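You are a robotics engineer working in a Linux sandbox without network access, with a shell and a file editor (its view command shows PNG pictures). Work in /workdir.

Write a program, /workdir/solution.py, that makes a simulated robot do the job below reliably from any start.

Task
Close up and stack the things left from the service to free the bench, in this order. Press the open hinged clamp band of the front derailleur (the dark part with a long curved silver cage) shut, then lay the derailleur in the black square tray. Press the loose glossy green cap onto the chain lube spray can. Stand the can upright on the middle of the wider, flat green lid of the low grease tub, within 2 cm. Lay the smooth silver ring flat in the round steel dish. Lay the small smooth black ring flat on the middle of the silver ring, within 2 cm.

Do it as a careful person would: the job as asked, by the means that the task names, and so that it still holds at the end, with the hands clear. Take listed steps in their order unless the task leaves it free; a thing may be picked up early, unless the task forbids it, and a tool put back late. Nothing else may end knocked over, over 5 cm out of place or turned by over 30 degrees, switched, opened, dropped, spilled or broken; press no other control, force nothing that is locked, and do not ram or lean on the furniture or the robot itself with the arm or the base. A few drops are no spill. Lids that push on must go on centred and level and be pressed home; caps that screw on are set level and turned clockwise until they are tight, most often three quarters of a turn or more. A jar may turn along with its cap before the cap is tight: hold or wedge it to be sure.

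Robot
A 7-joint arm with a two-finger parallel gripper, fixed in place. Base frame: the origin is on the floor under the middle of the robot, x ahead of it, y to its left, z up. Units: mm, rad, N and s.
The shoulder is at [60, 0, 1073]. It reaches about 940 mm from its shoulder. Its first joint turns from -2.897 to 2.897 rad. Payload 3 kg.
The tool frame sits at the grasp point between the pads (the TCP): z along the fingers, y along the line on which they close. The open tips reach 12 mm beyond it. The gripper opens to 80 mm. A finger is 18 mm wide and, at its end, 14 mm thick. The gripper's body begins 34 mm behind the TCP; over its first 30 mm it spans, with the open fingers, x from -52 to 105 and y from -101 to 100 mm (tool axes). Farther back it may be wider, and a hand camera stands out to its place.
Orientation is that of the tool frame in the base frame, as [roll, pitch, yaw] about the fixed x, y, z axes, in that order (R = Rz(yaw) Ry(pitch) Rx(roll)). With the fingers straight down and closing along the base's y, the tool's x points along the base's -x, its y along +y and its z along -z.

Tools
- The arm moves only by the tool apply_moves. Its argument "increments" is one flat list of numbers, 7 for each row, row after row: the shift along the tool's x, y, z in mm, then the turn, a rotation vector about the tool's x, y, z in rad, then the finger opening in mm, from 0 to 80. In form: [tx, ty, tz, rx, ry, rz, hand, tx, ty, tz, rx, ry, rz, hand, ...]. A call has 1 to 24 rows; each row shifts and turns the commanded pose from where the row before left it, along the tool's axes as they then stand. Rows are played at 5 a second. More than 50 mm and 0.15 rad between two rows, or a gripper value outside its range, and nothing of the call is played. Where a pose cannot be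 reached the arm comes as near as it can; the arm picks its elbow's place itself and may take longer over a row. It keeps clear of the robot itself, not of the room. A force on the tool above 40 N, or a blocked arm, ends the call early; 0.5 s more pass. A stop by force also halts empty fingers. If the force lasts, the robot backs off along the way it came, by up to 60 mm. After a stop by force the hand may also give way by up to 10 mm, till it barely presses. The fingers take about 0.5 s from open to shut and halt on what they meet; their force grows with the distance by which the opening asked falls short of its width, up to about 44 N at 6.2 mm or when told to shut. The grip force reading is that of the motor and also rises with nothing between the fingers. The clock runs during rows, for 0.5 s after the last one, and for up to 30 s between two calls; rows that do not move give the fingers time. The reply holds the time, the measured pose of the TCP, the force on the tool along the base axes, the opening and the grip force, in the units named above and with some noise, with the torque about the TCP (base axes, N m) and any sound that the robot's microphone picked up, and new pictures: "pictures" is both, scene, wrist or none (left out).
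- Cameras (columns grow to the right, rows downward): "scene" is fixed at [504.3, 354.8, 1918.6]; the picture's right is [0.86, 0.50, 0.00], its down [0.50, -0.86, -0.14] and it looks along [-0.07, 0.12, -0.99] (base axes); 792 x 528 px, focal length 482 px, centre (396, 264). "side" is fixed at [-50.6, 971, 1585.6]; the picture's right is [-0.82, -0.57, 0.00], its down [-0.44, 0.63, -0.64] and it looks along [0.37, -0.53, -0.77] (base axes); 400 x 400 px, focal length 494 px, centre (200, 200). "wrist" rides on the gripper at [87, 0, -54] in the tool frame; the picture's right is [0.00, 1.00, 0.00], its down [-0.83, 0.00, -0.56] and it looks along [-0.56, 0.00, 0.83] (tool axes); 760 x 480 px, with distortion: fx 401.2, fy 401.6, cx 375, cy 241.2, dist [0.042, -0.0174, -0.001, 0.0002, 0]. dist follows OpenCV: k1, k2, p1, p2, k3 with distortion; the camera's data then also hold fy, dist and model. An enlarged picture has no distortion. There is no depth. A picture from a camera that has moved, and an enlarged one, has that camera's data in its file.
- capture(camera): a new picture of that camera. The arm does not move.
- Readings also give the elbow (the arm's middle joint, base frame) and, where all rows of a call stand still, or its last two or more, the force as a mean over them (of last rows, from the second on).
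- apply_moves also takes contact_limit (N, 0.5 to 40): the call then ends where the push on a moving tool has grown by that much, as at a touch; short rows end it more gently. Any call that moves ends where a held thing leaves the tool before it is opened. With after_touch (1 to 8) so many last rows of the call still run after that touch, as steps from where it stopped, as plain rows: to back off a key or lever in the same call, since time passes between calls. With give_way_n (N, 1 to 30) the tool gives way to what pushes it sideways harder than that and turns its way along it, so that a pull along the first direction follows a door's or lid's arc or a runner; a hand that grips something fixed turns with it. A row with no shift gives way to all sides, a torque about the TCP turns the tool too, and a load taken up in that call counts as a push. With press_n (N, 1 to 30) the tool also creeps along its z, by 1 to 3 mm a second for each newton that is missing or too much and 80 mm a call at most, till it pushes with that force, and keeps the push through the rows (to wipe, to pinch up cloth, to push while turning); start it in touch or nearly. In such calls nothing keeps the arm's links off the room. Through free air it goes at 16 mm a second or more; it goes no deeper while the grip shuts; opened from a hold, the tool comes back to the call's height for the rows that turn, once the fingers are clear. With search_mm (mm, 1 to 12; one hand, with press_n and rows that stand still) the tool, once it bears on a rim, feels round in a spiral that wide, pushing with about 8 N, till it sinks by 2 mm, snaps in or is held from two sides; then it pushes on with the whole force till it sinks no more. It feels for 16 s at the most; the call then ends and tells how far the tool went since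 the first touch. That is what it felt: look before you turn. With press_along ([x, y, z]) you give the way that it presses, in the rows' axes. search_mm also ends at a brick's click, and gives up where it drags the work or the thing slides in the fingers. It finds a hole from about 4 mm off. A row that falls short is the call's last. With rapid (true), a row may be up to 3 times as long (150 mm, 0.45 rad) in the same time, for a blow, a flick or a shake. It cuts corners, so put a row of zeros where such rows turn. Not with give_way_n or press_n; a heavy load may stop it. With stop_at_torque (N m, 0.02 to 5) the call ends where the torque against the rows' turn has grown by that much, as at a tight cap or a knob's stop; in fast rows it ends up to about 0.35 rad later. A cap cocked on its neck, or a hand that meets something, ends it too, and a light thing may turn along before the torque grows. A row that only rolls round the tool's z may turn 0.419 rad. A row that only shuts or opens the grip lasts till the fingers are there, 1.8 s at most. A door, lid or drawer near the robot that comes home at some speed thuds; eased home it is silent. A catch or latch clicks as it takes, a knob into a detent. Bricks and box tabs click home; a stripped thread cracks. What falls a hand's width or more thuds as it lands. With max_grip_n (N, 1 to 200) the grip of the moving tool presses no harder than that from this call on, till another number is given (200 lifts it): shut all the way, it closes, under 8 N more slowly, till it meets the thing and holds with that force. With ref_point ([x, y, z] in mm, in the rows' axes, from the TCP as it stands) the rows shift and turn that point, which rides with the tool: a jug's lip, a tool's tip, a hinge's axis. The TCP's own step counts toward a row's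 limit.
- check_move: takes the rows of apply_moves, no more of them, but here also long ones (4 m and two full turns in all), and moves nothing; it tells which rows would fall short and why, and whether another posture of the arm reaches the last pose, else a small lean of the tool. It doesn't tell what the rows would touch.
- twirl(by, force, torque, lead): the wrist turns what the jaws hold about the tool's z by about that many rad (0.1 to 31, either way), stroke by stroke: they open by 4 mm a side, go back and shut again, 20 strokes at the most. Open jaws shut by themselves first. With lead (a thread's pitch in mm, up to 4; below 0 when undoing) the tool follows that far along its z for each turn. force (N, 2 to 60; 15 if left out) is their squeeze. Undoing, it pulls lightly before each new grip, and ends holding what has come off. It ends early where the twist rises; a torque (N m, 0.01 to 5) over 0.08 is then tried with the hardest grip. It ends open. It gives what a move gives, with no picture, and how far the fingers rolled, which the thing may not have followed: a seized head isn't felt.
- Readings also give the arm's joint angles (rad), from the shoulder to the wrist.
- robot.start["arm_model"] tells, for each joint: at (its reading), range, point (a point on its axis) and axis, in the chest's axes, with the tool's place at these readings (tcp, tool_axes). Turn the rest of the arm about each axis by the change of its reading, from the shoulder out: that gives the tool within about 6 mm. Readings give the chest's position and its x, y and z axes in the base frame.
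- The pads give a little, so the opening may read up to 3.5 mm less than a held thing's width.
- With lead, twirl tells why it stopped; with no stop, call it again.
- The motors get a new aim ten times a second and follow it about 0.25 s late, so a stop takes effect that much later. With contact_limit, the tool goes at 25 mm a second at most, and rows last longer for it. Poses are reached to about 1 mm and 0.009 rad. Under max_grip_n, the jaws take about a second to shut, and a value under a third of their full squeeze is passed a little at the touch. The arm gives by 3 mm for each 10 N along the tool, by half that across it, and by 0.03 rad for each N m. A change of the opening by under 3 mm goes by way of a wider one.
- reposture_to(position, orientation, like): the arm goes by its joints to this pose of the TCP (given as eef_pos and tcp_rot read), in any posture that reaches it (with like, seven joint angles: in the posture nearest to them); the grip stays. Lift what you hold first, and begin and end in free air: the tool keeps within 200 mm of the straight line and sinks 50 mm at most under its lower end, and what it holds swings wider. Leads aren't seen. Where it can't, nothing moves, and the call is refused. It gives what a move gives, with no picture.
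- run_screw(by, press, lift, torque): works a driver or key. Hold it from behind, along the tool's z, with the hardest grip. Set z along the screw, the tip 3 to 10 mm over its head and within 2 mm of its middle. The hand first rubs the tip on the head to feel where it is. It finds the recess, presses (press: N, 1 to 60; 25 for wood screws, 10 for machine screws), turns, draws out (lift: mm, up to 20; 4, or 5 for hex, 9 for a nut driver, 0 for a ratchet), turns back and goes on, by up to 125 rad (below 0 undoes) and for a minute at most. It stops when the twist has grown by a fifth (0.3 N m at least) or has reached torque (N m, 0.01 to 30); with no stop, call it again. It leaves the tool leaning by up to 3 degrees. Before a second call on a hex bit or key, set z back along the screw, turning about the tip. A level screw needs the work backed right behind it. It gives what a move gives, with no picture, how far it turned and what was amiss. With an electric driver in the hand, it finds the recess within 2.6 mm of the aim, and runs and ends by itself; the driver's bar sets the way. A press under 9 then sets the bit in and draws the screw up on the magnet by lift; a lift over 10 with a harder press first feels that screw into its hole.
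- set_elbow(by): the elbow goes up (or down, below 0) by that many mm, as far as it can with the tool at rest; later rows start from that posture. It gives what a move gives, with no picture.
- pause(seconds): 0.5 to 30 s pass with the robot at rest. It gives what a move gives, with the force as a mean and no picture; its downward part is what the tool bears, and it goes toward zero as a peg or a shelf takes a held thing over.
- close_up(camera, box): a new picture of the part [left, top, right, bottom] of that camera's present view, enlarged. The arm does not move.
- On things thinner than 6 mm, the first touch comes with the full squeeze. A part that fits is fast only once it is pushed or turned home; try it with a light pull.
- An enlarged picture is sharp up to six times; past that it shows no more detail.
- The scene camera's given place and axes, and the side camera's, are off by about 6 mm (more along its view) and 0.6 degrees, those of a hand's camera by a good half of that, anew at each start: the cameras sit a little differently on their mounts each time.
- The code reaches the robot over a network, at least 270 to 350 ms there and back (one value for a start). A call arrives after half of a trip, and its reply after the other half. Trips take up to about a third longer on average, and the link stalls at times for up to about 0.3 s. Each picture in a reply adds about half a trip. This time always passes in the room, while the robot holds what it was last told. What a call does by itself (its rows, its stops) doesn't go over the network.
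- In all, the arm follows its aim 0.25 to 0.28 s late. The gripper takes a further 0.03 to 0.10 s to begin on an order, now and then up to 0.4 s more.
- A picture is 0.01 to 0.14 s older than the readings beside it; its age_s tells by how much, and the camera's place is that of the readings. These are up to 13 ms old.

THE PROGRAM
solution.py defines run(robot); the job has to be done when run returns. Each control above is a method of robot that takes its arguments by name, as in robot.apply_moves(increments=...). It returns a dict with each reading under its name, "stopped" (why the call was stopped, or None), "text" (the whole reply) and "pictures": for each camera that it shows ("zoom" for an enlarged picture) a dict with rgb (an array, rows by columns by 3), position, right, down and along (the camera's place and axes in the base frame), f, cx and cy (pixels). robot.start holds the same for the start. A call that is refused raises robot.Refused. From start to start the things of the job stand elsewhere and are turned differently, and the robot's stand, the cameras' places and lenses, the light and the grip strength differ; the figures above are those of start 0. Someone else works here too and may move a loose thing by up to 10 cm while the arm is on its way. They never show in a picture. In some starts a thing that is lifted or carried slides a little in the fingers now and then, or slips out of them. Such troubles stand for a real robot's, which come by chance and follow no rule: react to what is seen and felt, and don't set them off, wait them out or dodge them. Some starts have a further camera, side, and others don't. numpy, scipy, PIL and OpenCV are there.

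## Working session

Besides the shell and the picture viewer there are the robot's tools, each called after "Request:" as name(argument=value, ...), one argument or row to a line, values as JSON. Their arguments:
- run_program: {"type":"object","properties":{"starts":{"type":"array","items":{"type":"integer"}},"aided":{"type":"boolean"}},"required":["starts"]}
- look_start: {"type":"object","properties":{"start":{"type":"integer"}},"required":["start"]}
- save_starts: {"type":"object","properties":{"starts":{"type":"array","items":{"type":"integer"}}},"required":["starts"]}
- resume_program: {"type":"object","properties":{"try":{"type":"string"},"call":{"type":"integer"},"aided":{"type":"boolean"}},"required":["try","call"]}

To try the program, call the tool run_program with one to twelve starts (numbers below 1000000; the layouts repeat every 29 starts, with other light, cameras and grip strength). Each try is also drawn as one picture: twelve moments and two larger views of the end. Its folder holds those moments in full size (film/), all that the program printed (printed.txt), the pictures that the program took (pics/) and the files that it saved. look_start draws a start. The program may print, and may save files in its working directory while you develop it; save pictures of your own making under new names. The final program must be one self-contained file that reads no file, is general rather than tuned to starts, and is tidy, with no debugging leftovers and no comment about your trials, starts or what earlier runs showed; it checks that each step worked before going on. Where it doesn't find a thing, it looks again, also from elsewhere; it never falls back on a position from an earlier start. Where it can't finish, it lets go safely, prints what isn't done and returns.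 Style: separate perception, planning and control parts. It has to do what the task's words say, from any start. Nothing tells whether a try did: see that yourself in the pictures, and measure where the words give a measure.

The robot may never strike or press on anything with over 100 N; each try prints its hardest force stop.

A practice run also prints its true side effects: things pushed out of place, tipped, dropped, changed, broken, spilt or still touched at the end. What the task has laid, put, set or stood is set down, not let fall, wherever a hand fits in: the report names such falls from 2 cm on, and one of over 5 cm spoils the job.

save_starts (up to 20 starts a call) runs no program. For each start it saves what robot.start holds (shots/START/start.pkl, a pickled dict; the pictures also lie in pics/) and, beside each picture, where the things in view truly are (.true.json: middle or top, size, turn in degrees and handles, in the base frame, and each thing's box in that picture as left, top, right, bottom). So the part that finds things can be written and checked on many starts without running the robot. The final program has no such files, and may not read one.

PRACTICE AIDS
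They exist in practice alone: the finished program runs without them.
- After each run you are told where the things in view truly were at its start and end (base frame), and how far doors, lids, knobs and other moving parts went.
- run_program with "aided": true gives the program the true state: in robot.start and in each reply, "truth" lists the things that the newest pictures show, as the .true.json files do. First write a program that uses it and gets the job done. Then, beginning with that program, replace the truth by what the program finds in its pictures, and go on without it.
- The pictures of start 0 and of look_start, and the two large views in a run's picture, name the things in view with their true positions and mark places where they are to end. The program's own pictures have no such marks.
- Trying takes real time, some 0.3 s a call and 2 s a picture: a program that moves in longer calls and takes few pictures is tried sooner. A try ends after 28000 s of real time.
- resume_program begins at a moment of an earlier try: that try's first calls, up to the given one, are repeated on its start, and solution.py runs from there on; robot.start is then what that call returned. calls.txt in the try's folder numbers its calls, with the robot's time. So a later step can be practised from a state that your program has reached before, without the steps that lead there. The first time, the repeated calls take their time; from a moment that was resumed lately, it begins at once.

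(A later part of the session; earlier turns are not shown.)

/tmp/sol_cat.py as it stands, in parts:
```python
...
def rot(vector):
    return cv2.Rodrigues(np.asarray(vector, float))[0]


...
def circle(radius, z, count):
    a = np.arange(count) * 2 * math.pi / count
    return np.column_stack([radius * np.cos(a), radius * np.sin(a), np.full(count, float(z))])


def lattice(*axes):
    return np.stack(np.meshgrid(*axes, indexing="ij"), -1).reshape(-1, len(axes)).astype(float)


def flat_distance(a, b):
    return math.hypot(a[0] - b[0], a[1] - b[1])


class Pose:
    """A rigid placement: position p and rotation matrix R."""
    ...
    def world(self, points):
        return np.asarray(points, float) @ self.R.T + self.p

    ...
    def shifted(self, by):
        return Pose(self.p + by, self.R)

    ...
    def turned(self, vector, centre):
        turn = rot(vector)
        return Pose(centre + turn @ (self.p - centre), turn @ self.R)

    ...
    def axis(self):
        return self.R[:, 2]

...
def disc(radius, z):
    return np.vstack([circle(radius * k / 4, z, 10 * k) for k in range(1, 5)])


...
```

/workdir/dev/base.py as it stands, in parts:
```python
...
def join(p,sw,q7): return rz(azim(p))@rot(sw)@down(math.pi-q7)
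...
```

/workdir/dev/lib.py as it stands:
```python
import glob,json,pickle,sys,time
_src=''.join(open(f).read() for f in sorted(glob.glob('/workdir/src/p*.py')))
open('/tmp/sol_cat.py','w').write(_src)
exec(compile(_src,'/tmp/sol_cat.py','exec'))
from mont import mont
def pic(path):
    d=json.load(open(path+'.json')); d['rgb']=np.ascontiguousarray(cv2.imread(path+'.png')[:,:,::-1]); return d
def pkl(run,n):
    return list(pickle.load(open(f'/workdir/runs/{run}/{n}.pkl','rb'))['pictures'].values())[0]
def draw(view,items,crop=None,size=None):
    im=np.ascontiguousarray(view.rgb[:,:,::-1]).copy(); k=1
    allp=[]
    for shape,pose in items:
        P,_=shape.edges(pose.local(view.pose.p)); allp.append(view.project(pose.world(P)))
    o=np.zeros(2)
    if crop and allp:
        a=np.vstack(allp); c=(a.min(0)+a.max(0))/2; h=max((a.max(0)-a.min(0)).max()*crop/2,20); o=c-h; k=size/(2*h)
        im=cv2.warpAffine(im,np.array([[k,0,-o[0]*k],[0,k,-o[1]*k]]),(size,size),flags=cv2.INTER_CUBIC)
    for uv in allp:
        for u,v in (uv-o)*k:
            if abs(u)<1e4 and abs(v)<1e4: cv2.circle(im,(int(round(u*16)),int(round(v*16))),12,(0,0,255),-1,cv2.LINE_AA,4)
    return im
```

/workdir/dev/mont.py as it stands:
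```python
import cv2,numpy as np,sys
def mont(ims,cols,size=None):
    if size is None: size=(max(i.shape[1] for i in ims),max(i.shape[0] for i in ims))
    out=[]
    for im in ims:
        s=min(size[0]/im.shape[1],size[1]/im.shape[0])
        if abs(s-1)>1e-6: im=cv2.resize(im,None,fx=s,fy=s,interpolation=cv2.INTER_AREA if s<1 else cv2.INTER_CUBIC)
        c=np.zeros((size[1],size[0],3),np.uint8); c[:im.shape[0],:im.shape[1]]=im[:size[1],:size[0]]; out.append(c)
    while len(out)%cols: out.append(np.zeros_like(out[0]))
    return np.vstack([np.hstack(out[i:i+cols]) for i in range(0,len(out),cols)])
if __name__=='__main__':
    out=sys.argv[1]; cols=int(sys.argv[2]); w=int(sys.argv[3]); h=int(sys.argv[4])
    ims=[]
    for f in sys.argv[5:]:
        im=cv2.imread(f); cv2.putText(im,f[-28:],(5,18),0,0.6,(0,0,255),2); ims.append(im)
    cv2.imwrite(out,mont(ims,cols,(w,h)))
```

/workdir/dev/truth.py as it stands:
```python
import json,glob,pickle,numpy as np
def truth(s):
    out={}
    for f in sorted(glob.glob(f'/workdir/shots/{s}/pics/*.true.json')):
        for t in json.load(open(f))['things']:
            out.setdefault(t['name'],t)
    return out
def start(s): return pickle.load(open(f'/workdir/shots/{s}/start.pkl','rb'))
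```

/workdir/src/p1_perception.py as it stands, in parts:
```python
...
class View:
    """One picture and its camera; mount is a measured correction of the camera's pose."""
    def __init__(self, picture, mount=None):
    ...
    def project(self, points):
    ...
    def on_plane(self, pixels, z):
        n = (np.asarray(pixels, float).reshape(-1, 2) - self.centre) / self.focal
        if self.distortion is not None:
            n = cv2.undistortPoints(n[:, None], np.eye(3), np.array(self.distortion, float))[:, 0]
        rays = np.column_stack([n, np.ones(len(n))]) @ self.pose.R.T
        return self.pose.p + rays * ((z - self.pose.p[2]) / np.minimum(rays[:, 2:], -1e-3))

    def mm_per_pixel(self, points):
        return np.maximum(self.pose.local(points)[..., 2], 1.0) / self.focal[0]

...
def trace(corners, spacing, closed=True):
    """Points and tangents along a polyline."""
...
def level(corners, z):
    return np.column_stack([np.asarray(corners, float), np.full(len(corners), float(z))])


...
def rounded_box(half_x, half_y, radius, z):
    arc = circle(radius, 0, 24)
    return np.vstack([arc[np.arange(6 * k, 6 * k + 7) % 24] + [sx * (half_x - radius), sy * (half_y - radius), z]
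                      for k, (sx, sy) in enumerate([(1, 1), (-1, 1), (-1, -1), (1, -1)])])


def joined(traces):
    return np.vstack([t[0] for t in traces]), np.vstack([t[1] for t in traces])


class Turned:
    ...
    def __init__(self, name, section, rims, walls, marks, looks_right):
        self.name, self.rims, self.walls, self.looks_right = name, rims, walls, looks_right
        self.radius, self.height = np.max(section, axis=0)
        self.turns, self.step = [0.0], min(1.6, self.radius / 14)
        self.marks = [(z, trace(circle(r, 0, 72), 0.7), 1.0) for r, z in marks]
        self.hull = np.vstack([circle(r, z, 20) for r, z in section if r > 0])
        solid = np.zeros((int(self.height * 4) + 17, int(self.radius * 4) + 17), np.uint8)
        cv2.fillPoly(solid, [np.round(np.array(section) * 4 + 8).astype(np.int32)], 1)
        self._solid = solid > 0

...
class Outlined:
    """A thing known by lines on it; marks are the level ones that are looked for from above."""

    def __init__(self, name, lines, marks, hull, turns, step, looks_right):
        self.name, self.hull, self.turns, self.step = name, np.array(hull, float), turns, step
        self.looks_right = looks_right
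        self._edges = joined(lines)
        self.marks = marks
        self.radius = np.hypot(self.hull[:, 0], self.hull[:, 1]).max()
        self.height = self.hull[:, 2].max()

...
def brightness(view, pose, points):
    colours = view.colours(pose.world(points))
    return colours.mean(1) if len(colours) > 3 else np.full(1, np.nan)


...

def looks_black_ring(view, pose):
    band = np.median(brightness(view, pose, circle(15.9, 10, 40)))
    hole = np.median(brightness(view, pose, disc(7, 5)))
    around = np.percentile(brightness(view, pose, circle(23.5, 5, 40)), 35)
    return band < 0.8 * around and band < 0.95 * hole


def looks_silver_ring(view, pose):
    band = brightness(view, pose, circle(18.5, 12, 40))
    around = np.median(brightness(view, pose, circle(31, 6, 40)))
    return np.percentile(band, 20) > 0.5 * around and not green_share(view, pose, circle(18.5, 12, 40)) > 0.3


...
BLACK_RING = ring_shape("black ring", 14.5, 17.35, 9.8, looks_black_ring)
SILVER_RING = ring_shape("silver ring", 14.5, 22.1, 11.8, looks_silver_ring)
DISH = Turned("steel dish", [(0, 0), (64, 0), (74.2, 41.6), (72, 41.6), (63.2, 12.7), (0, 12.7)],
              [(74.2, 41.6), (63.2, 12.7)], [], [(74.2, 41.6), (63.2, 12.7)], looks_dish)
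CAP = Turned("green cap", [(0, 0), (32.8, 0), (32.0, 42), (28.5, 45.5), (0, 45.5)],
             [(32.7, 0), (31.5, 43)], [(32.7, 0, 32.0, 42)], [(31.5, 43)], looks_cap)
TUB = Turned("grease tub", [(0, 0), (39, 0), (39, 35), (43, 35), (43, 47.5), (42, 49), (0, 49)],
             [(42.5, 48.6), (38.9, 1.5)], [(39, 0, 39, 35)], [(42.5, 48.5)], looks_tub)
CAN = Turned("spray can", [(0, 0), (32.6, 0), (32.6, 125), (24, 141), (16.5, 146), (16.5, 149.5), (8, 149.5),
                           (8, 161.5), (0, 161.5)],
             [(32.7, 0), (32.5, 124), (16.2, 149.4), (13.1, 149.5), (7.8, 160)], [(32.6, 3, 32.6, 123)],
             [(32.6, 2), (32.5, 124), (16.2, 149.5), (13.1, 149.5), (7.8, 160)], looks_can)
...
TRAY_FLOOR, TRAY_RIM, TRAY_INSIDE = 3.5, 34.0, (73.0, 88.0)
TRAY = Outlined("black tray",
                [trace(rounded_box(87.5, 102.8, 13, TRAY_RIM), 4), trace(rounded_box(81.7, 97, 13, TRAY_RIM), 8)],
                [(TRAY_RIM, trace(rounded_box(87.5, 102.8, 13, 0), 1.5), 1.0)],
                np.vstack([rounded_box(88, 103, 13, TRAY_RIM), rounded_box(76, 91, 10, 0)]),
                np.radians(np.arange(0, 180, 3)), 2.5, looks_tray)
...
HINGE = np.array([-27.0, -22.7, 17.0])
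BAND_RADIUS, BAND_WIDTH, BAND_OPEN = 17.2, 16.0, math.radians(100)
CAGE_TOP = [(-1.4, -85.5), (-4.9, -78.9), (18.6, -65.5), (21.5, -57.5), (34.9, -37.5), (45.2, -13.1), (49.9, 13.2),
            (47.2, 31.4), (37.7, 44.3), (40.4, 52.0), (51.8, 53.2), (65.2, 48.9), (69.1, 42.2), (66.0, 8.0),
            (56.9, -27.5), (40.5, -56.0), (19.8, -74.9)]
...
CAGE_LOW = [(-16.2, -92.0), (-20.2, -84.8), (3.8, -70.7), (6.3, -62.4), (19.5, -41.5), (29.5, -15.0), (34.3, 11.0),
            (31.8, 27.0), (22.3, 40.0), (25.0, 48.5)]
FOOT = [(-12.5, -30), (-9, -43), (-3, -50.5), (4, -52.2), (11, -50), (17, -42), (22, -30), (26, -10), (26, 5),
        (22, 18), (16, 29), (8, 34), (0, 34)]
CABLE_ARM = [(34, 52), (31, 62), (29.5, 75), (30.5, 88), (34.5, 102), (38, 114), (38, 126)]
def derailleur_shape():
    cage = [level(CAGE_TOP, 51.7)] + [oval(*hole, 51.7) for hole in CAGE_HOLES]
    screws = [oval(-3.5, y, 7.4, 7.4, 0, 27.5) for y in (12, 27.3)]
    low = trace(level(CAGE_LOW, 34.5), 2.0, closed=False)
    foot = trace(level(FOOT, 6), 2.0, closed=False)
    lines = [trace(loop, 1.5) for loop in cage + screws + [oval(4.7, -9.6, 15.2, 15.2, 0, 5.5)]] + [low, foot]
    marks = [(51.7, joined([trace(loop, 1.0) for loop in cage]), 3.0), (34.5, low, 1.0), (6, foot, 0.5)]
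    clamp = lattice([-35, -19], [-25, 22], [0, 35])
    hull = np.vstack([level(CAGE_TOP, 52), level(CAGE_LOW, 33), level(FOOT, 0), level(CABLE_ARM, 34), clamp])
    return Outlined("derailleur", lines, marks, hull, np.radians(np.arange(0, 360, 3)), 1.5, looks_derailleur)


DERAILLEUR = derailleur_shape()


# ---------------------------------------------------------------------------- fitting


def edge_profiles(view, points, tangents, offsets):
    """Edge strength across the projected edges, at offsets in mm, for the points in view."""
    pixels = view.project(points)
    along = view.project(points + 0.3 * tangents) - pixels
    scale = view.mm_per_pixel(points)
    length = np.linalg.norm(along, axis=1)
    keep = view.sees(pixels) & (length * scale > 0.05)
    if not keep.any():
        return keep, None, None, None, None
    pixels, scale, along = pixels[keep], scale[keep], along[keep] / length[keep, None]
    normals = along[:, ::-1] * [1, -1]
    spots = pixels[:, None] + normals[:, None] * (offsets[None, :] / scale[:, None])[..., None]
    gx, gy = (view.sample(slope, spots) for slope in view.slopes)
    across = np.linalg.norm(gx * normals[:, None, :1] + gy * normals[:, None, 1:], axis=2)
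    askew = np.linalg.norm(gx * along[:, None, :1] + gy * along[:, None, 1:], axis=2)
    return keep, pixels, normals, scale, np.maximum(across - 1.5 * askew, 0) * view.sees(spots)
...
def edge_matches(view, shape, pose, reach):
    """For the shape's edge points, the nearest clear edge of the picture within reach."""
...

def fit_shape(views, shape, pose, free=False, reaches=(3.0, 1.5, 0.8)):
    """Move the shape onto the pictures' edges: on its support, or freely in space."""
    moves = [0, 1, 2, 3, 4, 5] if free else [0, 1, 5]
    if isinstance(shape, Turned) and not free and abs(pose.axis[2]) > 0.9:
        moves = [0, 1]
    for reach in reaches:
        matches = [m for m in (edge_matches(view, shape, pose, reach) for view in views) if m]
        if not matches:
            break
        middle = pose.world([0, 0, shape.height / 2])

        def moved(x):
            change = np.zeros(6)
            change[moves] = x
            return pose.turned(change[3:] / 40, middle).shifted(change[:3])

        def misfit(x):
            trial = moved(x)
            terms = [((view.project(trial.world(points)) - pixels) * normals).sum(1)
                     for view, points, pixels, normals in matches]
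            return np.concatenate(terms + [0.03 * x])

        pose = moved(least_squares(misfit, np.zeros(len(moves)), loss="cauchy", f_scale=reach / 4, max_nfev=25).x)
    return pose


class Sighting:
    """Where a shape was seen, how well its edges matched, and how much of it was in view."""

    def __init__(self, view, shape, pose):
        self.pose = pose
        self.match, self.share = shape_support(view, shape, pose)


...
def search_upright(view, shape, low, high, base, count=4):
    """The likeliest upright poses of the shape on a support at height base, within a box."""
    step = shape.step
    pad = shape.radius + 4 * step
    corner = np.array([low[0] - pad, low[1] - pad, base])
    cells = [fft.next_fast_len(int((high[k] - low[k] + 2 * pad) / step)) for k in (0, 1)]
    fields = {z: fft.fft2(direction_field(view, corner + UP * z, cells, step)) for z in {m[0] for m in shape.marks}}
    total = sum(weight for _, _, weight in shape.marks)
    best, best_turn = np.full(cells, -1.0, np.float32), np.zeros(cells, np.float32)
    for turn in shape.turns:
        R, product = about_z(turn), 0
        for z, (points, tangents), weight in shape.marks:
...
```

View /workdir/view/m1.png

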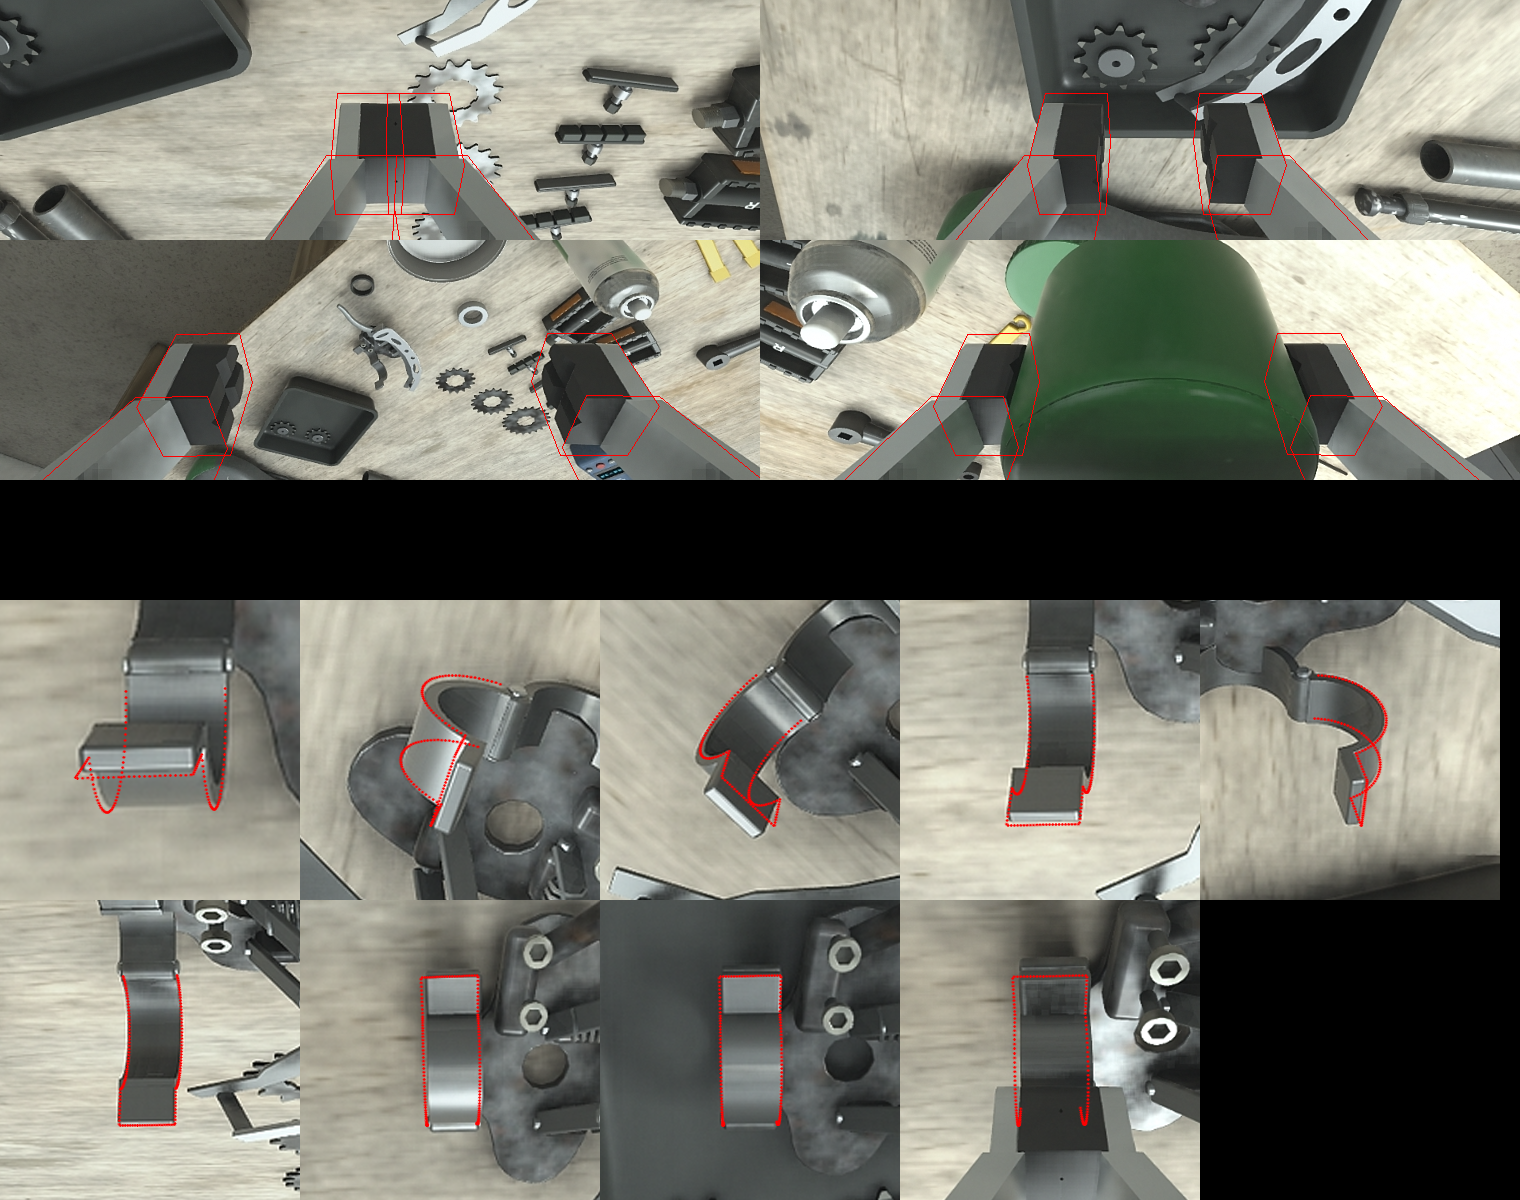

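```bash
cd /workdir && python - <<'EOF'
import re
s=open('src/p1_perception.py').read()
s=s.replace('''    around = np.percentile(brightness(view, pose, circle(23.5, 5, 40)), 35)
''','''    around = np.percentile(brightness(view, pose, circle(23.5, 5, 40)), 65)
''')
s=s.replace('''        self.hull = np.vstack([circle(r, z, 20) for r, z in section if r > 0])
''','''        self.hull = np.vstack([circle(r, z, 20) for r, z in section if r > 0])
        outline = np.vstack([section, trace(level(section, 0), 11)[0][:, :2]])
        self.skin = np.vstack([circle(r, z, 1 + int(0.7 * r)) for r, z in outline])
''')
s=s.replace('''    def __init__(self, name, lines, marks, hull, turns, step, looks_right):
        self.name, self.hull, self.turns, self.step = name, np.array(hull, float), turns, step
        self.looks_right = looks_right
        self._edges = joined(lines)
        self.marks = marks
''','''    def __init__(self, name, lines, marks, skin, turns, step, looks_right):
        self.name, self.marks, self.turns, self.step, self.looks_right = name, marks, turns, step, looks_right
        self.hull = self.skin = np.array(skin, float)
        self._edges = joined(lines)
''')
s=s.replace('''np.vstack([rounded_box(88, 103, 13, TRAY_RIM), rounded_box(76, 91, 10, 0)]),''',
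'''np.vstack([trace(rounded_box(73 + k, 88 + k, 13, z), 8)[0] for k, z in [(3, 3), (4, 18), (9, 34), (15, 34)]]),''')
s=s.replace('''BAND_RADIUS, BAND_WIDTH, BAND_OPEN = 17.2, 16.0, math.radians(100)
''','''BAND_CENTRE, BAND_RADIUS, BAND_WIDTH = np.array([-27.0, -4.7, 17.3]), 17.2, 16.0
''')
s=s.replace('''    marks = [(51.7, joined([trace(loop, 1.0) for loop in cage]), 3.0), (34.5, low, 1.0), (6, foot, 0.5)]
    clamp = lattice([-35, -19], [-25, 22], [0, 35])
    hull = np.vstack([level(CAGE_TOP, 52), level(CAGE_LOW, 33), level(FOOT, 0), level(CABLE_ARM, 34), clamp])
    return Outlined("derailleur", lines, marks, hull, np.radians(np.arange(0, 360, 3)), 1.5, looks_derailleur)
''','''    marks = [(51.7, joined([trace(loop, 1.0) for loop in cage]), 3.0), (34.5, low, 1.0)]
    skin = [trace(level(line, z), 8)[0] for line, z in [(CAGE_TOP, 52), (CAGE_LOW, 33), (FOOT, 0), (CABLE_ARM, 36)]]
    skin += [level(CABLE_ARM, 41), lattice([-35, -19], [-24, -12, 0, 12, 22], [0, 17, 34])]
    return Outlined("derailleur", lines, marks, np.vstack(skin), np.radians(np.arange(0, 360, 4)), 1.6, looks_derailleur)
''')
s=s.replace('''DERAILLEUR = derailleur_shape()
''','''DERAILLEUR = derailleur_shape()


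def band_edges(angle):
    """The edges of the clamp's hinged half (derailleur's frame) when it is open by the angle."""
    arc = [BAND_CENTRE - HINGE + BAND_RADIUS * np.array([0, math.cos(a), math.sin(a)])
           for a in np.radians(np.arange(170, 14, -5))]
    side, lug = np.array([BAND_WIDTH / 2, 0, 0]), np.array([0, 45.0, 4.5])
    points, tangents = joined([trace(np.vstack([arc, lug]) + k * side, 1.0, closed=False) for k in (-1, 1)]
                              + [trace([lug - side, lug + side], 0.7, closed=False)])
    hinge = Pose(HINGE, rot([angle, 0, 0]))
    return hinge.world(points), tangents @ hinge.R.T


def finger_hulls(opening):
    """Corners (tool frame) of the tip and of the shank of each finger."""
    half = opening / 2
    tip = lattice([-9.5, 9.5], [half - 1, half + 14], [-8, 11])
    shank = np.vstack([lattice([-10, 10], [half, half + 15], [-6]), lattice([-11, 11], [half + 3, half + 29], [-36])])
    return [hull * [1, side, 1] for side in (-1, 1) for hull in (tip, shank)]
''')
a=s.index('def fit_shape'); b=s.index('class Sighting')
s=s[:a]+'''def fit_shape(views, shape, pose, moves=None, reaches=(3.0, 1.5, 0.8)):
    """Move the shape onto the pictures' edges, on its support unless other moves are given.

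    moves has a row (shift, turn) in the base frame for each way in which the shape may move.
    """
    if moves is None:
        moves = np.eye(6)[[0, 1] if isinstance(shape, Turned) and abs(pose.axis[2]) > 0.9 else [0, 1, 5]]
    for reach in reaches:
        matches = [m for m in (edge_matches(view, shape, pose, reach) for view in views) if m]
        if not matches:
            break
        middle = pose.world([0, 0, shape.height / 2])

        def moved(x):
            change = x @ moves
            return pose.turned(change[3:] / 40, middle).shifted(change[:3])

        def misfit(x):
            trial = moved(x)
            terms = [((view.project(trial.world(points)) - pixels) * normals).sum(1)
                     for view, points, pixels, normals in matches]
            return np.concatenate(terms + [0.03 * x])

        pose = moved(least_squares(misfit, np.zeros(len(moves)), loss="cauchy", f_scale=reach / 4, max_nfev=25).x)
    return pose


'''+s[b:]
s=s.replace('''    step = shape.step
    pad''','''    step = max(shape.step, 0.75 * float(view.mm_per_pixel(np.append((low + high) / 2, base))))
    pad''')
open('src/p1_perception.py','w').write(s)
EOF
cd dev; cat > t8.py <<'EOF'
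from lib import *
from truth import *
NAMES={'front derailleur':DERAILLEUR,'gear tray':TRAY,'chain lube can':CAN,'grease tub lid':TUB,'headset cup':SILVER_RING,'parts dish':DISH,'headset spacer':BLACK_RING,'lid':CAP}
if __name__=='__main__':
  for s in map(int,sys.argv[1:]):
    T=truth(s); st=start(s); v=View(st['pictures']['scene'])
    c=v.on_plane([[0,0],[792,0],[0,528],[792,528]],760)
    low=np.maximum(c.min(0)[:2],[-300,-950]); high=np.minimum(c.max(0)[:2],[1000,950])
    out='%2d f%3.0f'%(s,v.focal[0]); t0=time.time()
    for n,sh in NAMES.items():
        f=search_upright(v,sh,low,high,760)
        f=[x for x in f if math.hypot(x.pose.p[0]-60,x.pose.p[1])<980]
        p=T[n].get('centre',T[n].get('top')) if n in T else (f[0].pose.p if f else [0,0])
        good=[x for x in f if flat_distance(x.pose.p,p)<40]; bad=[x for x in f if flat_distance(x.pose.p,p)>=40]
        g=good[0].score+good[0].match if good else 0; b=bad[0].score+bad[0].match if bad else 0
        out+=' | %s%.2f %.2f'%('!' if g<=b else ' ',g,b)
    print(out,'%.0fs'%(time.time()-t0),flush=True)
EOF
export OMP_NUM_THREADS=1 OPENBLAS_NUM_THREADS=1; (python t8.py $(seq 0 19) > /tmp/a.txt 2>&1 & python t8.py $(seq 20 39) > /tmp/b.txt 2>&1; wait); echo "der tray can tub silver dish black cap"; cat /tmp/a.txt /tmp/b.txt
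```

```text
der tray can tub silver dish black cap
 0 f482 |  1.50 1.08 |  1.70 0.00 |  1.30 1.02 |  1.84 0.00 |  1.89 1.40 |  1.65 0.83 |  1.54 1.04 |  1.88 0.90 9s
 1 f570 |  1.65 1.09 |  1.82 0.00 |  1.52 1.09 |  1.81 0.00 |  1.95 1.55 |  1.79 0.87 |  1.81 1.03 |  0.82 0.00 10s
 2 f570 |  1.64 1.04 |  1.70 1.01 |  1.54 1.07 |  1.88 0.00 |  1.92 1.62 |  1.65 0.00 | !0.00 1.07 |  1.78 0.89 10s
 3 f403 |  1.58 1.13 |  1.81 0.00 |  1.42 1.06 |  1.89 0.00 |  1.89 1.30 |  1.64 1.17 | !0.00 1.37 |  1.87 0.98 8s
 4 f700 |  1.69 0.94 |  1.90 0.81 |  1.43 1.02 |  1.88 0.00 |  1.85 1.44 |  1.80 0.69 |  1.75 0.95 |  1.92 0.82 11s
 5 f417 |  1.48 1.11 |  1.89 0.00 |  1.47 1.19 |  1.90 0.00 |  1.91 1.55 |  1.66 0.98 |  1.72 1.34 |  1.89 0.96 8s
 6 f502 |  1.56 1.11 |  1.70 0.00 |  1.35 0.95 |  1.85 0.00 |  1.89 1.40 |  1.78 0.88 |  1.79 1.41 |  1.87 0.89 10s
 7 f588 |  1.66 1.14 |  1.80 1.08 |  1.45 1.01 |  1.60 0.00 |  1.93 1.40 |  1.78 0.90 |  1.80 0.00 |  1.74 0.58 10s
 8 f378 |  1.48 1.16 |  1.91 0.00 |  1.45 1.43 |  1.85 0.00 |  1.92 1.58 |  1.83 0.88 | !0.00 1.22 | !0.00 0.94 6s
 9 f610 |  1.59 0.91 |  1.77 0.00 |  1.25 0.91 |  1.91 0.00 |  1.94 1.44 |  1.77 0.00 | !0.00 1.05 |  1.87 0.90 8s
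10 f559 |  1.52 0.98 |  1.67 1.32 |  1.24 0.99 |  1.72 0.00 |  1.90 1.43 |  1.71 1.13 | !0.00 1.13 |  1.85 1.21 13s
11 f431 |  1.60 1.19 |  1.76 0.00 |  1.32 1.08 |  1.81 0.00 |  1.92 1.48 |  1.82 1.00 |  1.70 1.10 | !0.00 0.86 11s
12 f528 |  1.56 1.05 |  1.79 0.00 |  1.50 1.11 |  1.85 0.00 |  1.96 1.54 |  1.68 0.79 | !0.00 1.45 |  1.80 0.79 14s
13 f725 |  1.68 0.93 |  1.77 1.13 |  1.50 1.05 |  1.91 0.00 |  1.97 1.59 |  1.81 1.00 |  1.89 0.85 |  1.84 0.83 14s
14 f446 |  1.52 1.12 |  1.84 1.36 |  1.43 1.20 |  1.87 0.00 |  1.95 1.54 |  1.70 1.01 |  1.70 1.36 | !0.00 0.89 15s
15 f488 |  1.61 1.07 |  1.78 0.97 |  1.49 1.22 |  1.91 0.00 |  1.94 1.46 |  1.61 0.90 | !0.00 1.02 |  1.91 0.93 16s
16 f515 |  1.57 1.14 |  1.54 0.00 |  1.52 1.05 |  1.79 0.00 |  1.92 1.41 |  1.85 0.82 |  1.79 1.24 |  1.84 0.00 17s
17 f422 |  1.53 1.11 |  1.89 0.00 |  1.40 1.27 |  1.86 0.00 |  1.91 1.48 |  1.59 0.83 | !0.00 1.21 |  1.85 0.89 13s
18 f690 |  1.62 1.03 |  1.81 0.00 |  1.60 1.09 |  1.86 0.00 |  1.95 1.30 |  1.77 0.69 | !0.00 0.00 |  0.78 0.00 17s
19 f672 |  1.62 1.16 |  1.92 0.96 |  1.45 0.97 |  1.90 0.00 |  1.95 1.28 |  1.76 1.02 |  1.84 0.97 |  1.91 0.88 21s
20 f725 |  1.60 0.99 |  1.83 1.26 |  1.44 0.91 |  1.89 0.00 |  1.91 1.44 |  1.86 0.69 |  1.81 1.20 |  1.82 0.85 10s
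21 f411 |  1.56 1.17 |  1.78 0.00 |  1.46 1.33 |  1.84 0.00 |  1.89 1.57 |  1.67 1.03 | !0.00 1.02 |  1.88 0.85 8s
22 f481 |  1.33 1.13 |  1.83 0.00 |  1.51 1.02 |  1.86 0.00 |  1.91 1.46 |  1.83 0.75 | !0.00 1.19 |  1.90 0.79 10s
23 f626 |  1.57 1.08 |  1.81 0.00 |  1.46 0.94 |  1.82 0.00 |  1.94 1.43 |  1.82 0.82 |  1.86 1.10 |  1.89 0.76 13s
24 f687 |  1.46 1.03 |  1.76 0.00 |  1.51 1.06 |  1.79 0.00 |  1.94 1.38 |  1.80 0.92 |  1.84 1.43 |  1.80 0.79 12s
25 f505 |  1.68 1.13 |  1.78 0.00 |  1.31 1.03 |  1.85 0.00 |  1.91 1.32 |  1.82 0.90 | !0.00 1.04 |  1.86 0.82 10s
26 f511 |  1.60 1.17 |  1.82 1.40 |  1.54 0.96 |  1.77 0.00 |  1.87 1.30 |  1.75 0.90 |  1.80 1.05 |  1.89 0.80 11s
27 f679 |  1.63 0.98 |  1.70 0.00 |  1.48 0.94 |  1.91 0.00 |  1.91 1.51 |  1.77 0.76 |  1.85 1.29 |  1.84 0.84 10s
28 f463 |  1.37 1.23 |  1.75 1.51 |  1.52 1.02 |  1.86 0.00 |  1.94 1.49 |  1.77 1.63 | !0.00 1.20 |  1.87 0.83 9s
29 f518 |  1.56 1.08 |  1.91 0.98 |  1.36 1.14 |  1.91 0.00 |  1.90 1.28 |  1.57 0.83 |  1.81 0.00 |  1.89 0.90 17s
30 f412 |  1.47 1.25 |  1.84 1.28 |  1.49 1.18 |  1.75 0.00 |  1.94 1.55 |  1.83 0.92 | !0.00 0.99 | !0.00 0.88 13s
31 f401 |  1.49 1.13 |  1.75 1.28 |  1.37 1.35 |  1.87 0.00 | !1.67 1.67 |  1.70 1.03 |  1.66 1.22 |  1.90 0.88 12s
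32 f522 |  1.56 1.08 |  1.84 0.00 |  1.44 1.12 |  1.83 0.00 |  1.92 1.33 |  1.73 0.81 |  1.79 1.08 | !0.00 0.76 17s
33 f578 |  1.69 1.07 |  1.91 1.23 |  1.40 1.04 |  1.89 0.00 |  1.94 1.35 |  1.77 0.77 |  1.77 0.97 |  1.90 0.88 16s
34 f656 |  1.61 1.08 |  1.85 1.22 |  1.51 0.94 |  1.86 0.00 |  1.83 1.37 |  1.77 0.73 |  1.82 0.80 |  1.87 0.80 20s
35 f434 |  1.63 1.04 |  1.92 0.00 |  1.33 1.21 |  1.88 0.00 |  1.57 1.39 |  1.25 0.81 |  1.78 1.33 |  1.91 0.92 15s
36 f708 |  1.65 1.05 |  1.68 0.97 |  1.47 0.99 |  1.80 0.00 |  1.96 1.41 |  1.76 0.75 |  1.86 0.85 |  1.85 0.68 14s
37 f512 |  1.65 1.18 |  1.92 1.01 |  1.43 0.96 |  1.88 0.00 |  1.92 1.55 |  1.79 0.82 |  1.79 1.25 |  1.90 0.88 17s
38 f485 |  1.60 1.15 |  1.87 0.00 |  1.52 1.20 | !0.00 0.00 |  1.92 1.62 |  1.80 0.81 |  1.79 0.00 | !0.00 0.00 14s
39 f476 |  1.55 1.10 |  1.86 0.00 |  1.46 1.13 |  1.78 0.00 |  1.91 1.45 |  1.65 1.00 | !0.00 0.00 |  1.89 0.92 16s
```

```bash
cd /workdir/dev; cat > t11.py <<'EOF'
from lib import *
from truth import *
ims=[]
for s in range(40):
    T=truth(s); st=start(s); v=View(st['pictures']['scene'])
    p=np.array(T['headset spacer']['centre'])
    keep=BLACK_RING.looks_right; BLACK_RING.looks_right=lambda v,p:True
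    f=search_upright(v,BLACK_RING,p[:2]-32,p[:2]+32,760); BLACK_RING.looks_right=keep
    if not f: print(s,'none'); continue
    pose=f[0].pose
    band = np.median(brightness(v, pose, circle(15.9, 10, 40))); hole = np.median(brightness(v, pose, disc(7, 5))); around = np.percentile(brightness(v, pose, circle(23.5, 5, 40)), 65)
    print(s,'%.2f %.2f  %.2f %.2f'%(f[0].score,f[0].match,band/around,band/hole))
    uv=v.project(pose.p[None])[0]; h=35/v.mm_per_pixel(pose.p); k=90/h
    ims.append(cv2.warpAffine(v.rgb[:,:,::-1],np.array([[k,0,90-k*uv[0]],[0,k,90-k*uv[1]]]),(180,180),flags=cv2.INTER_CUBIC))
cv2.imwrite('/workdir/view/m1.png',mont(ims,10))
EOF
python t11.py | column -c 200
```

```text
bash: column: command not found
Exception ignored on flushing sys.stdout:
BrokenPipeError: [Errno 32] Broken pipe
```

View /workdir/view/m1.png

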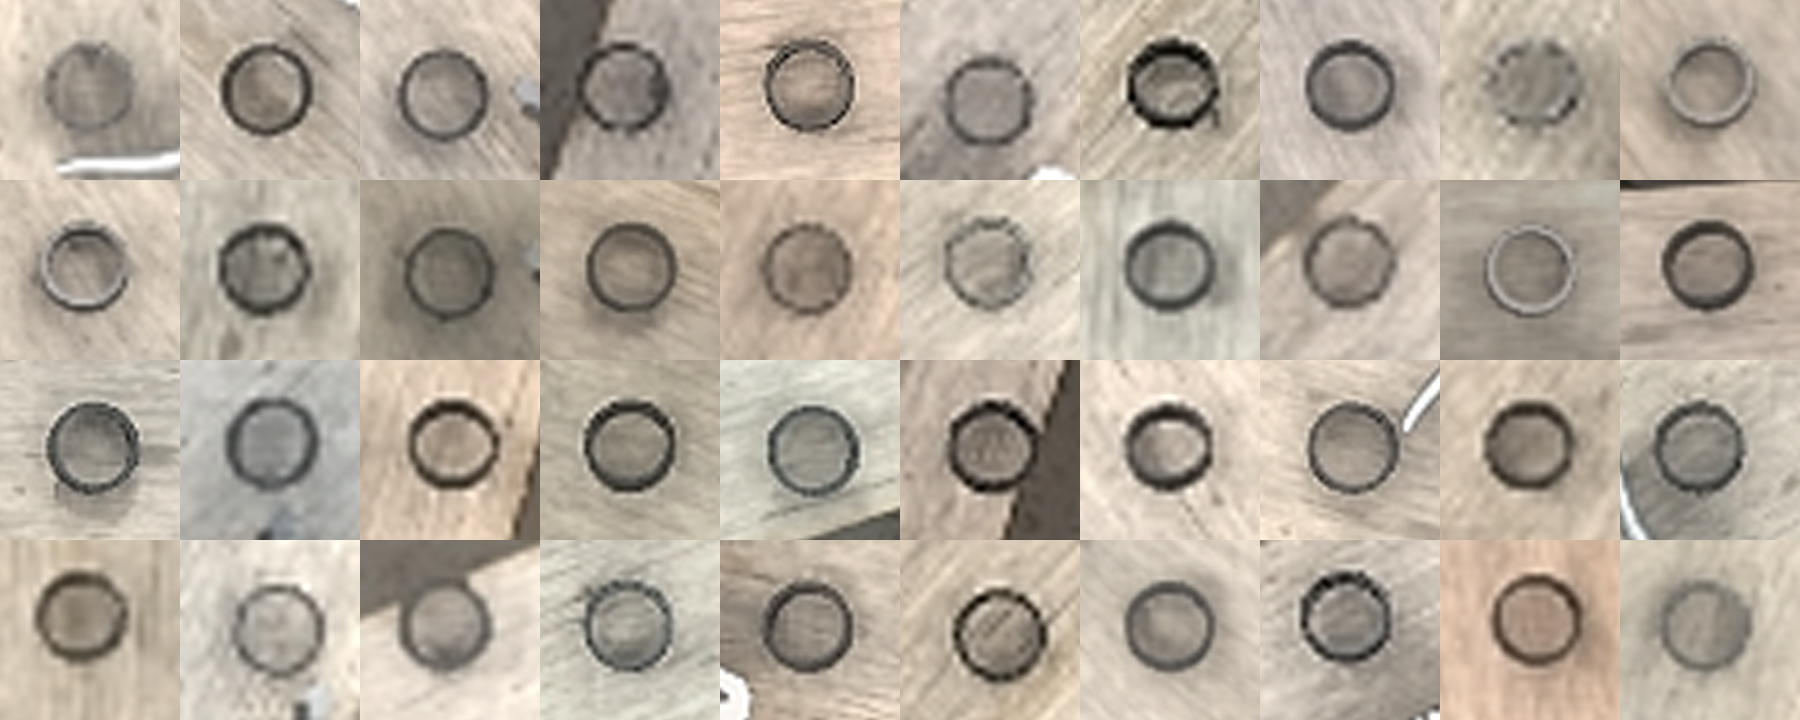

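```bash
cd /workdir && python - <<'EOF'
s=open('src/p1_perception.py').read()
a=s.index('def looks_black_ring'); b=s.index('def looks_silver_ring')
s=s[:a]+'''def looks_black_ring(view, pose):
    """Its glossy top may shine, so it is told by being thin: the ground shows just outside it."""
    close, apart = (np.median(brightness(view, pose, circle(r, 10, 40))) for r in (21, 28))
    return 0.72 < close / apart < 1.12


'''+s[b:]
open('src/p1_perception.py','w').write(s)
EOF
cd dev; cat > t11.py <<'EOF'
from lib import *
from truth import *
for s in range(40):
    T=truth(s); st=start(s); v=View(st['pictures']['scene'])
    p=np.array(T['headset spacer']['centre'])
    c=v.on_plane([[0,0],[792,0],[0,528],[792,528]],760)
    low=np.maximum(c.min(0)[:2],[-300,-950]); high=np.minimum(c.max(0)[:2],[1000,950])
    f=search_upright(v,BLACK_RING,low,high,760)
    print(s,' | '.join('%3.0f %.2f %.2f'%(flat_distance(x.pose.p,p),x.score+x.match,np.median(brightness(v,x.pose,circle(21,10,40)))/np.median(brightness(v,x.pose,circle(28,10,40)))) for x in f))
EOF
python t11.py
```

```text
0 363 1.78 0.80 | 272 1.76 0.72 | 455 1.59 0.80 |   2 1.54 0.87
1  12 1.81 0.93 | 141 1.80 0.73 | 222 1.73 0.92 | 311 1.66 0.91
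2 213 1.75 0.76 |  10 1.74 0.93 | 307 1.73 0.84 | 400 1.66 0.83
3 339 1.80 0.68 | 432 1.78 0.80 |  21 1.76 0.96 | 834 1.49 0.88
4   6 1.75 0.91 | 175 1.66 1.04 | 164 1.60 0.79 | 228 1.53 0.90
5 237 1.81 0.73 | 331 1.80 0.80 | 426 1.75 0.80 |   9 1.72 0.93
6   5 1.79 0.94 | 136 1.64 0.93 | 554 1.62 0.96 | 314 1.61 0.92
7   2 1.80 0.93 | 258 1.79 0.78 | 343 1.78 0.82 | 432 1.74 0.81
8 536 1.85 1.05 | 402 1.84 0.83 | 320 1.84 0.68 | 487 1.78 0.79
9 391 1.66 0.82 |   4 1.59 0.91 | 306 1.58 0.78 | 478 1.52 0.81
10  15 1.66 0.96 | 309 1.59 0.84 | 222 1.59 0.80 | 398 1.34 0.95
11 383 1.89 0.82 | 287 1.85 0.73 | 477 1.77 0.82 | 696 1.56 1.00
12 321 1.79 0.83 | 229 1.78 0.62 | 607 1.68 1.01 | 412 1.66 0.85
13  20 1.89 0.92 | 285 1.62 0.82 | 190 1.58 0.76 | 378 1.45 0.81
14 325 1.82 0.81 | 236 1.80 0.70 | 584 1.73 1.02 | 413 1.70 0.81
15 235 1.76 0.70 | 320 1.76 0.77 | 409 1.73 0.81 | 556 1.67 1.00
16 259 1.86 0.81 | 180 1.82 0.79 |   7 1.79 0.96 | 344 1.76 0.85
17 429 1.84 0.82 | 519 1.80 0.82 | 609 1.80 1.02 |  13 1.73 0.95
18 416 1.65 0.80 | 364 1.63 0.75 |  13 1.49 0.92 | 474 1.42 0.98
19  16 1.84 0.92 | 399 1.68 0.87 | 307 1.58 0.82 | 633 1.32 1.05
20   6 1.81 0.90 | 520 1.62 0.79 | 269 1.50 1.10 | 363 1.41 0.85
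21 393 1.86 0.83 | 296 1.84 0.74 | 488 1.78 0.85 | 725 1.75 1.00
22 353 1.81 0.86 | 437 1.80 0.82 |   8 1.79 0.94 |   2 1.74 0.92
23   4 1.86 0.97 | 305 1.75 0.82 | 391 1.67 0.87 | 642 1.53 0.73
24  14 1.84 0.93 | 406 1.74 0.83 | 322 1.73 0.74 | 494 1.61 0.86
25   9 1.76 0.97 | 330 1.70 0.82 | 424 1.64 0.78 | 667 1.58 1.00
26  17 1.80 0.96 | 391 1.73 0.88 |  25 1.73 0.90 | 728 1.66 0.96
27   4 1.85 0.91 | 264 1.59 0.87 | 356 1.55 0.93 | 498 1.51 0.80
28 238 1.88 0.69 | 323 1.82 0.92 |  12 1.79 0.96 | 413 1.68 0.86
29   8 1.81 0.93 | 359 1.69 0.79 | 266 1.67 0.79 | 451 1.67 0.80
30 211 1.89 0.84 | 301 1.84 0.90 | 639 1.84 0.74 |  12 1.74 0.91
31 287 1.87 0.79 | 194 1.84 0.71 | 380 1.78 0.81 |  23 1.66 0.90
32 336 1.85 0.72 | 430 1.84 0.83 |   8 1.79 0.96 | 781 1.62 1.02
33  15 1.77 0.92 | 224 1.66 0.86 | 300 1.62 0.82 | 168 1.58 0.79
34  22 1.82 0.89 | 123 1.79 1.07 | 245 1.66 0.74 | 338 1.64 0.86
35  13 1.78 0.93 | 233 1.75 0.77 | 148 1.74 0.78 | 544 1.73 1.04
36  11 1.86 0.89 | 336 1.70 0.91 | 254 1.69 0.72 | 470 1.61 0.72
37   9 1.79 0.88 | 320 1.74 0.79 | 398 1.73 0.94 | 522 1.66 1.04
38 402 1.85 0.89 | 313 1.85 0.72 |   6 1.79 0.94 | 493 1.79 0.81
39 249 1.80 0.77 | 338 1.79 0.82 |  25 1.73 0.94 | 428 1.73 0.82
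```

```bash
cd /workdir/dev; cat > t11.py <<'EOF'
from lib import *
from truth import *
BLACK_RING.looks_right=lambda v,p:True
tr=[];fa=[]
for s in range(40):
    T=truth(s); st=start(s)
    for cam in ('scene','wrist'):
        v=View(st['pictures'][cam])
        p=np.array(T['headset spacer']['centre'])
        f=search_upright(v,BLACK_RING,p[:2]-450,p[:2]+450,760,count=7)
        for x in f:
            if x.score+x.match<1.35: continue
            b=lambda pts: brightness(v,x.pose,pts)
            ring=b(np.vstack([circle(r,5,40) for r in (21.5,25,29,33)])); m=np.median(ring)
            near=np.median(b(circle(21,10,40)))
            row=[s,cam=='wrist',x.score+x.match,near/np.median(b(disc(8,5))),near/np.percentile(b(circle(48,0,60)),60),np.mean(np.abs(ring/m-1)<0.15),near/np.median(b(circle(28,10,40)))]
            (tr if flat_distance(x.pose.p,p)<35 else fa).append(row)
np.set_printoptions(precision=2,suppress=True,linewidth=200)
tr=np.array(tr);fa=np.array(fa); print(len(tr),len(fa))
print(np.nanpercentile(tr,[0,5,25,50,75,95,100],axis=0)); print(np.nanpercentile(fa,[0,5,25,50,75,95,100],axis=0))
ok=lambda a:(a[:,3]>0.95)&(a[:,4]>0.76)&(a[:,4]<1.1)&(a[:,5]>0.5)
print(tr[~ok(tr)]);print(fa[ok(fa)])
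EOF
python t11.py 2>&1 | grep -v Warn
```

```text
102 250
[[ 0.    0.    1.39  0.98  0.62  0.56  0.74]
 [ 3.    0.    1.53  1.03  0.72  0.66  0.78]
 [11.25  0.    1.64  1.14  0.8   0.74  0.85]
 [21.5   1.    1.76  1.22  0.85  0.82  0.91]
 [31.    1.    1.8   1.32  0.88  0.9   0.94]
 [37.95  1.    1.84  2.15  0.93  0.96  0.97]
 [39.    1.    1.91  3.29  0.94  0.99  1.01]]
[[ 0.    0.    1.35  0.34  0.34  0.18  0.63]
 [ 1.    0.    1.42  0.37  0.38  0.26  0.72]
 [10.    0.    1.59  0.44  0.45  0.33  0.82]
 [20.    0.    1.7   0.49  0.51  0.4   0.89]
 [31.    1.    1.79  1.65  0.99  0.55  1.12]
 [38.    1.    1.87  2.07  1.19  0.71  1.36]
 [39.    1.    1.91  3.2   1.32  0.99  1.64]]
[[ 0.    1.    1.82  1.08  0.71  0.64  0.88]
 [ 4.    1.    1.51  1.05  0.71  0.78  0.75]
 [ 5.    1.    1.8   1.    0.71  0.56  0.85]
 [ 8.    1.    1.78  1.02  0.71  0.81  0.78]
 [10.    1.    1.64  2.52  0.75  0.74  0.78]
 [11.    1.    1.47  0.99  0.62  0.69  0.74]
 [28.    1.    1.53  2.86  0.72  0.71  0.74]
 [31.    1.    1.57  1.05  0.74  0.76  0.81]
 [34.    1.    1.76  1.    0.72  0.57  0.82]
 [37.    1.    1.8   1.05  0.74  0.78  0.84]
 [37.    1.    1.56  1.04  0.73  0.71  0.77]]
[[ 0.    0.    1.69  1.46  1.02  0.69  1.14]
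 [ 4.    0.    1.64  1.41  0.83  0.85  1.03]
 [ 6.    0.    1.88  1.68  1.01  0.61  1.25]
 [ 6.    0.    1.46  3.2   0.93  0.57  1.01]
 [ 6.    1.    1.62  1.66  1.    0.6   1.28]
 [ 7.    0.    1.85  1.77  1.02  0.62  1.31]
 [ 8.    0.    1.85  1.79  1.06  0.71  1.16]
 [11.    1.    1.68  1.57  0.95  0.67  1.02]
 [15.    0.    1.35  2.02  0.86  0.71  0.98]
 [16.    0.    1.84  1.7   1.1   0.6   1.26]
 [16.    0.    1.37  2.35  0.84  0.57  0.96]
 [17.    0.    1.82  1.64  1.09  0.54  1.23]
 [18.    0.    1.79  1.69  1.07  0.76  1.3 ]
 [20.    0.    1.7   2.17  1.1   0.68  1.17]
 [20.    1.    1.63  1.71  0.99  0.51  1.07]
 [23.    1.    1.65  1.73  0.98  0.68  1.08]
 [26.    0.    1.86  1.67  0.98  0.62  1.08]
 [27.    0.    1.75  1.44  1.02  0.67  1.17]
 [27.    1.    1.61  1.35  0.95  0.57  1.06]
 [30.    0.    1.49  2.15  0.79  0.59  0.88]
 [31.    0.    1.69  1.62  1.03  0.99  1.1 ]
 [32.    0.    1.85  1.79  1.09  0.71  1.17]
 [33.    1.    1.71  1.74  0.99  0.55  1.2 ]
 [34.    0.    1.8   1.48  0.95  0.86  1.02]
 [35.    0.    1.56  1.73  1.    0.59  1.13]
 [35.    1.    1.37  2.52  0.86  0.61  0.93]
 [38.    0.    1.83  2.02  1.05  0.68  1.14]]
```

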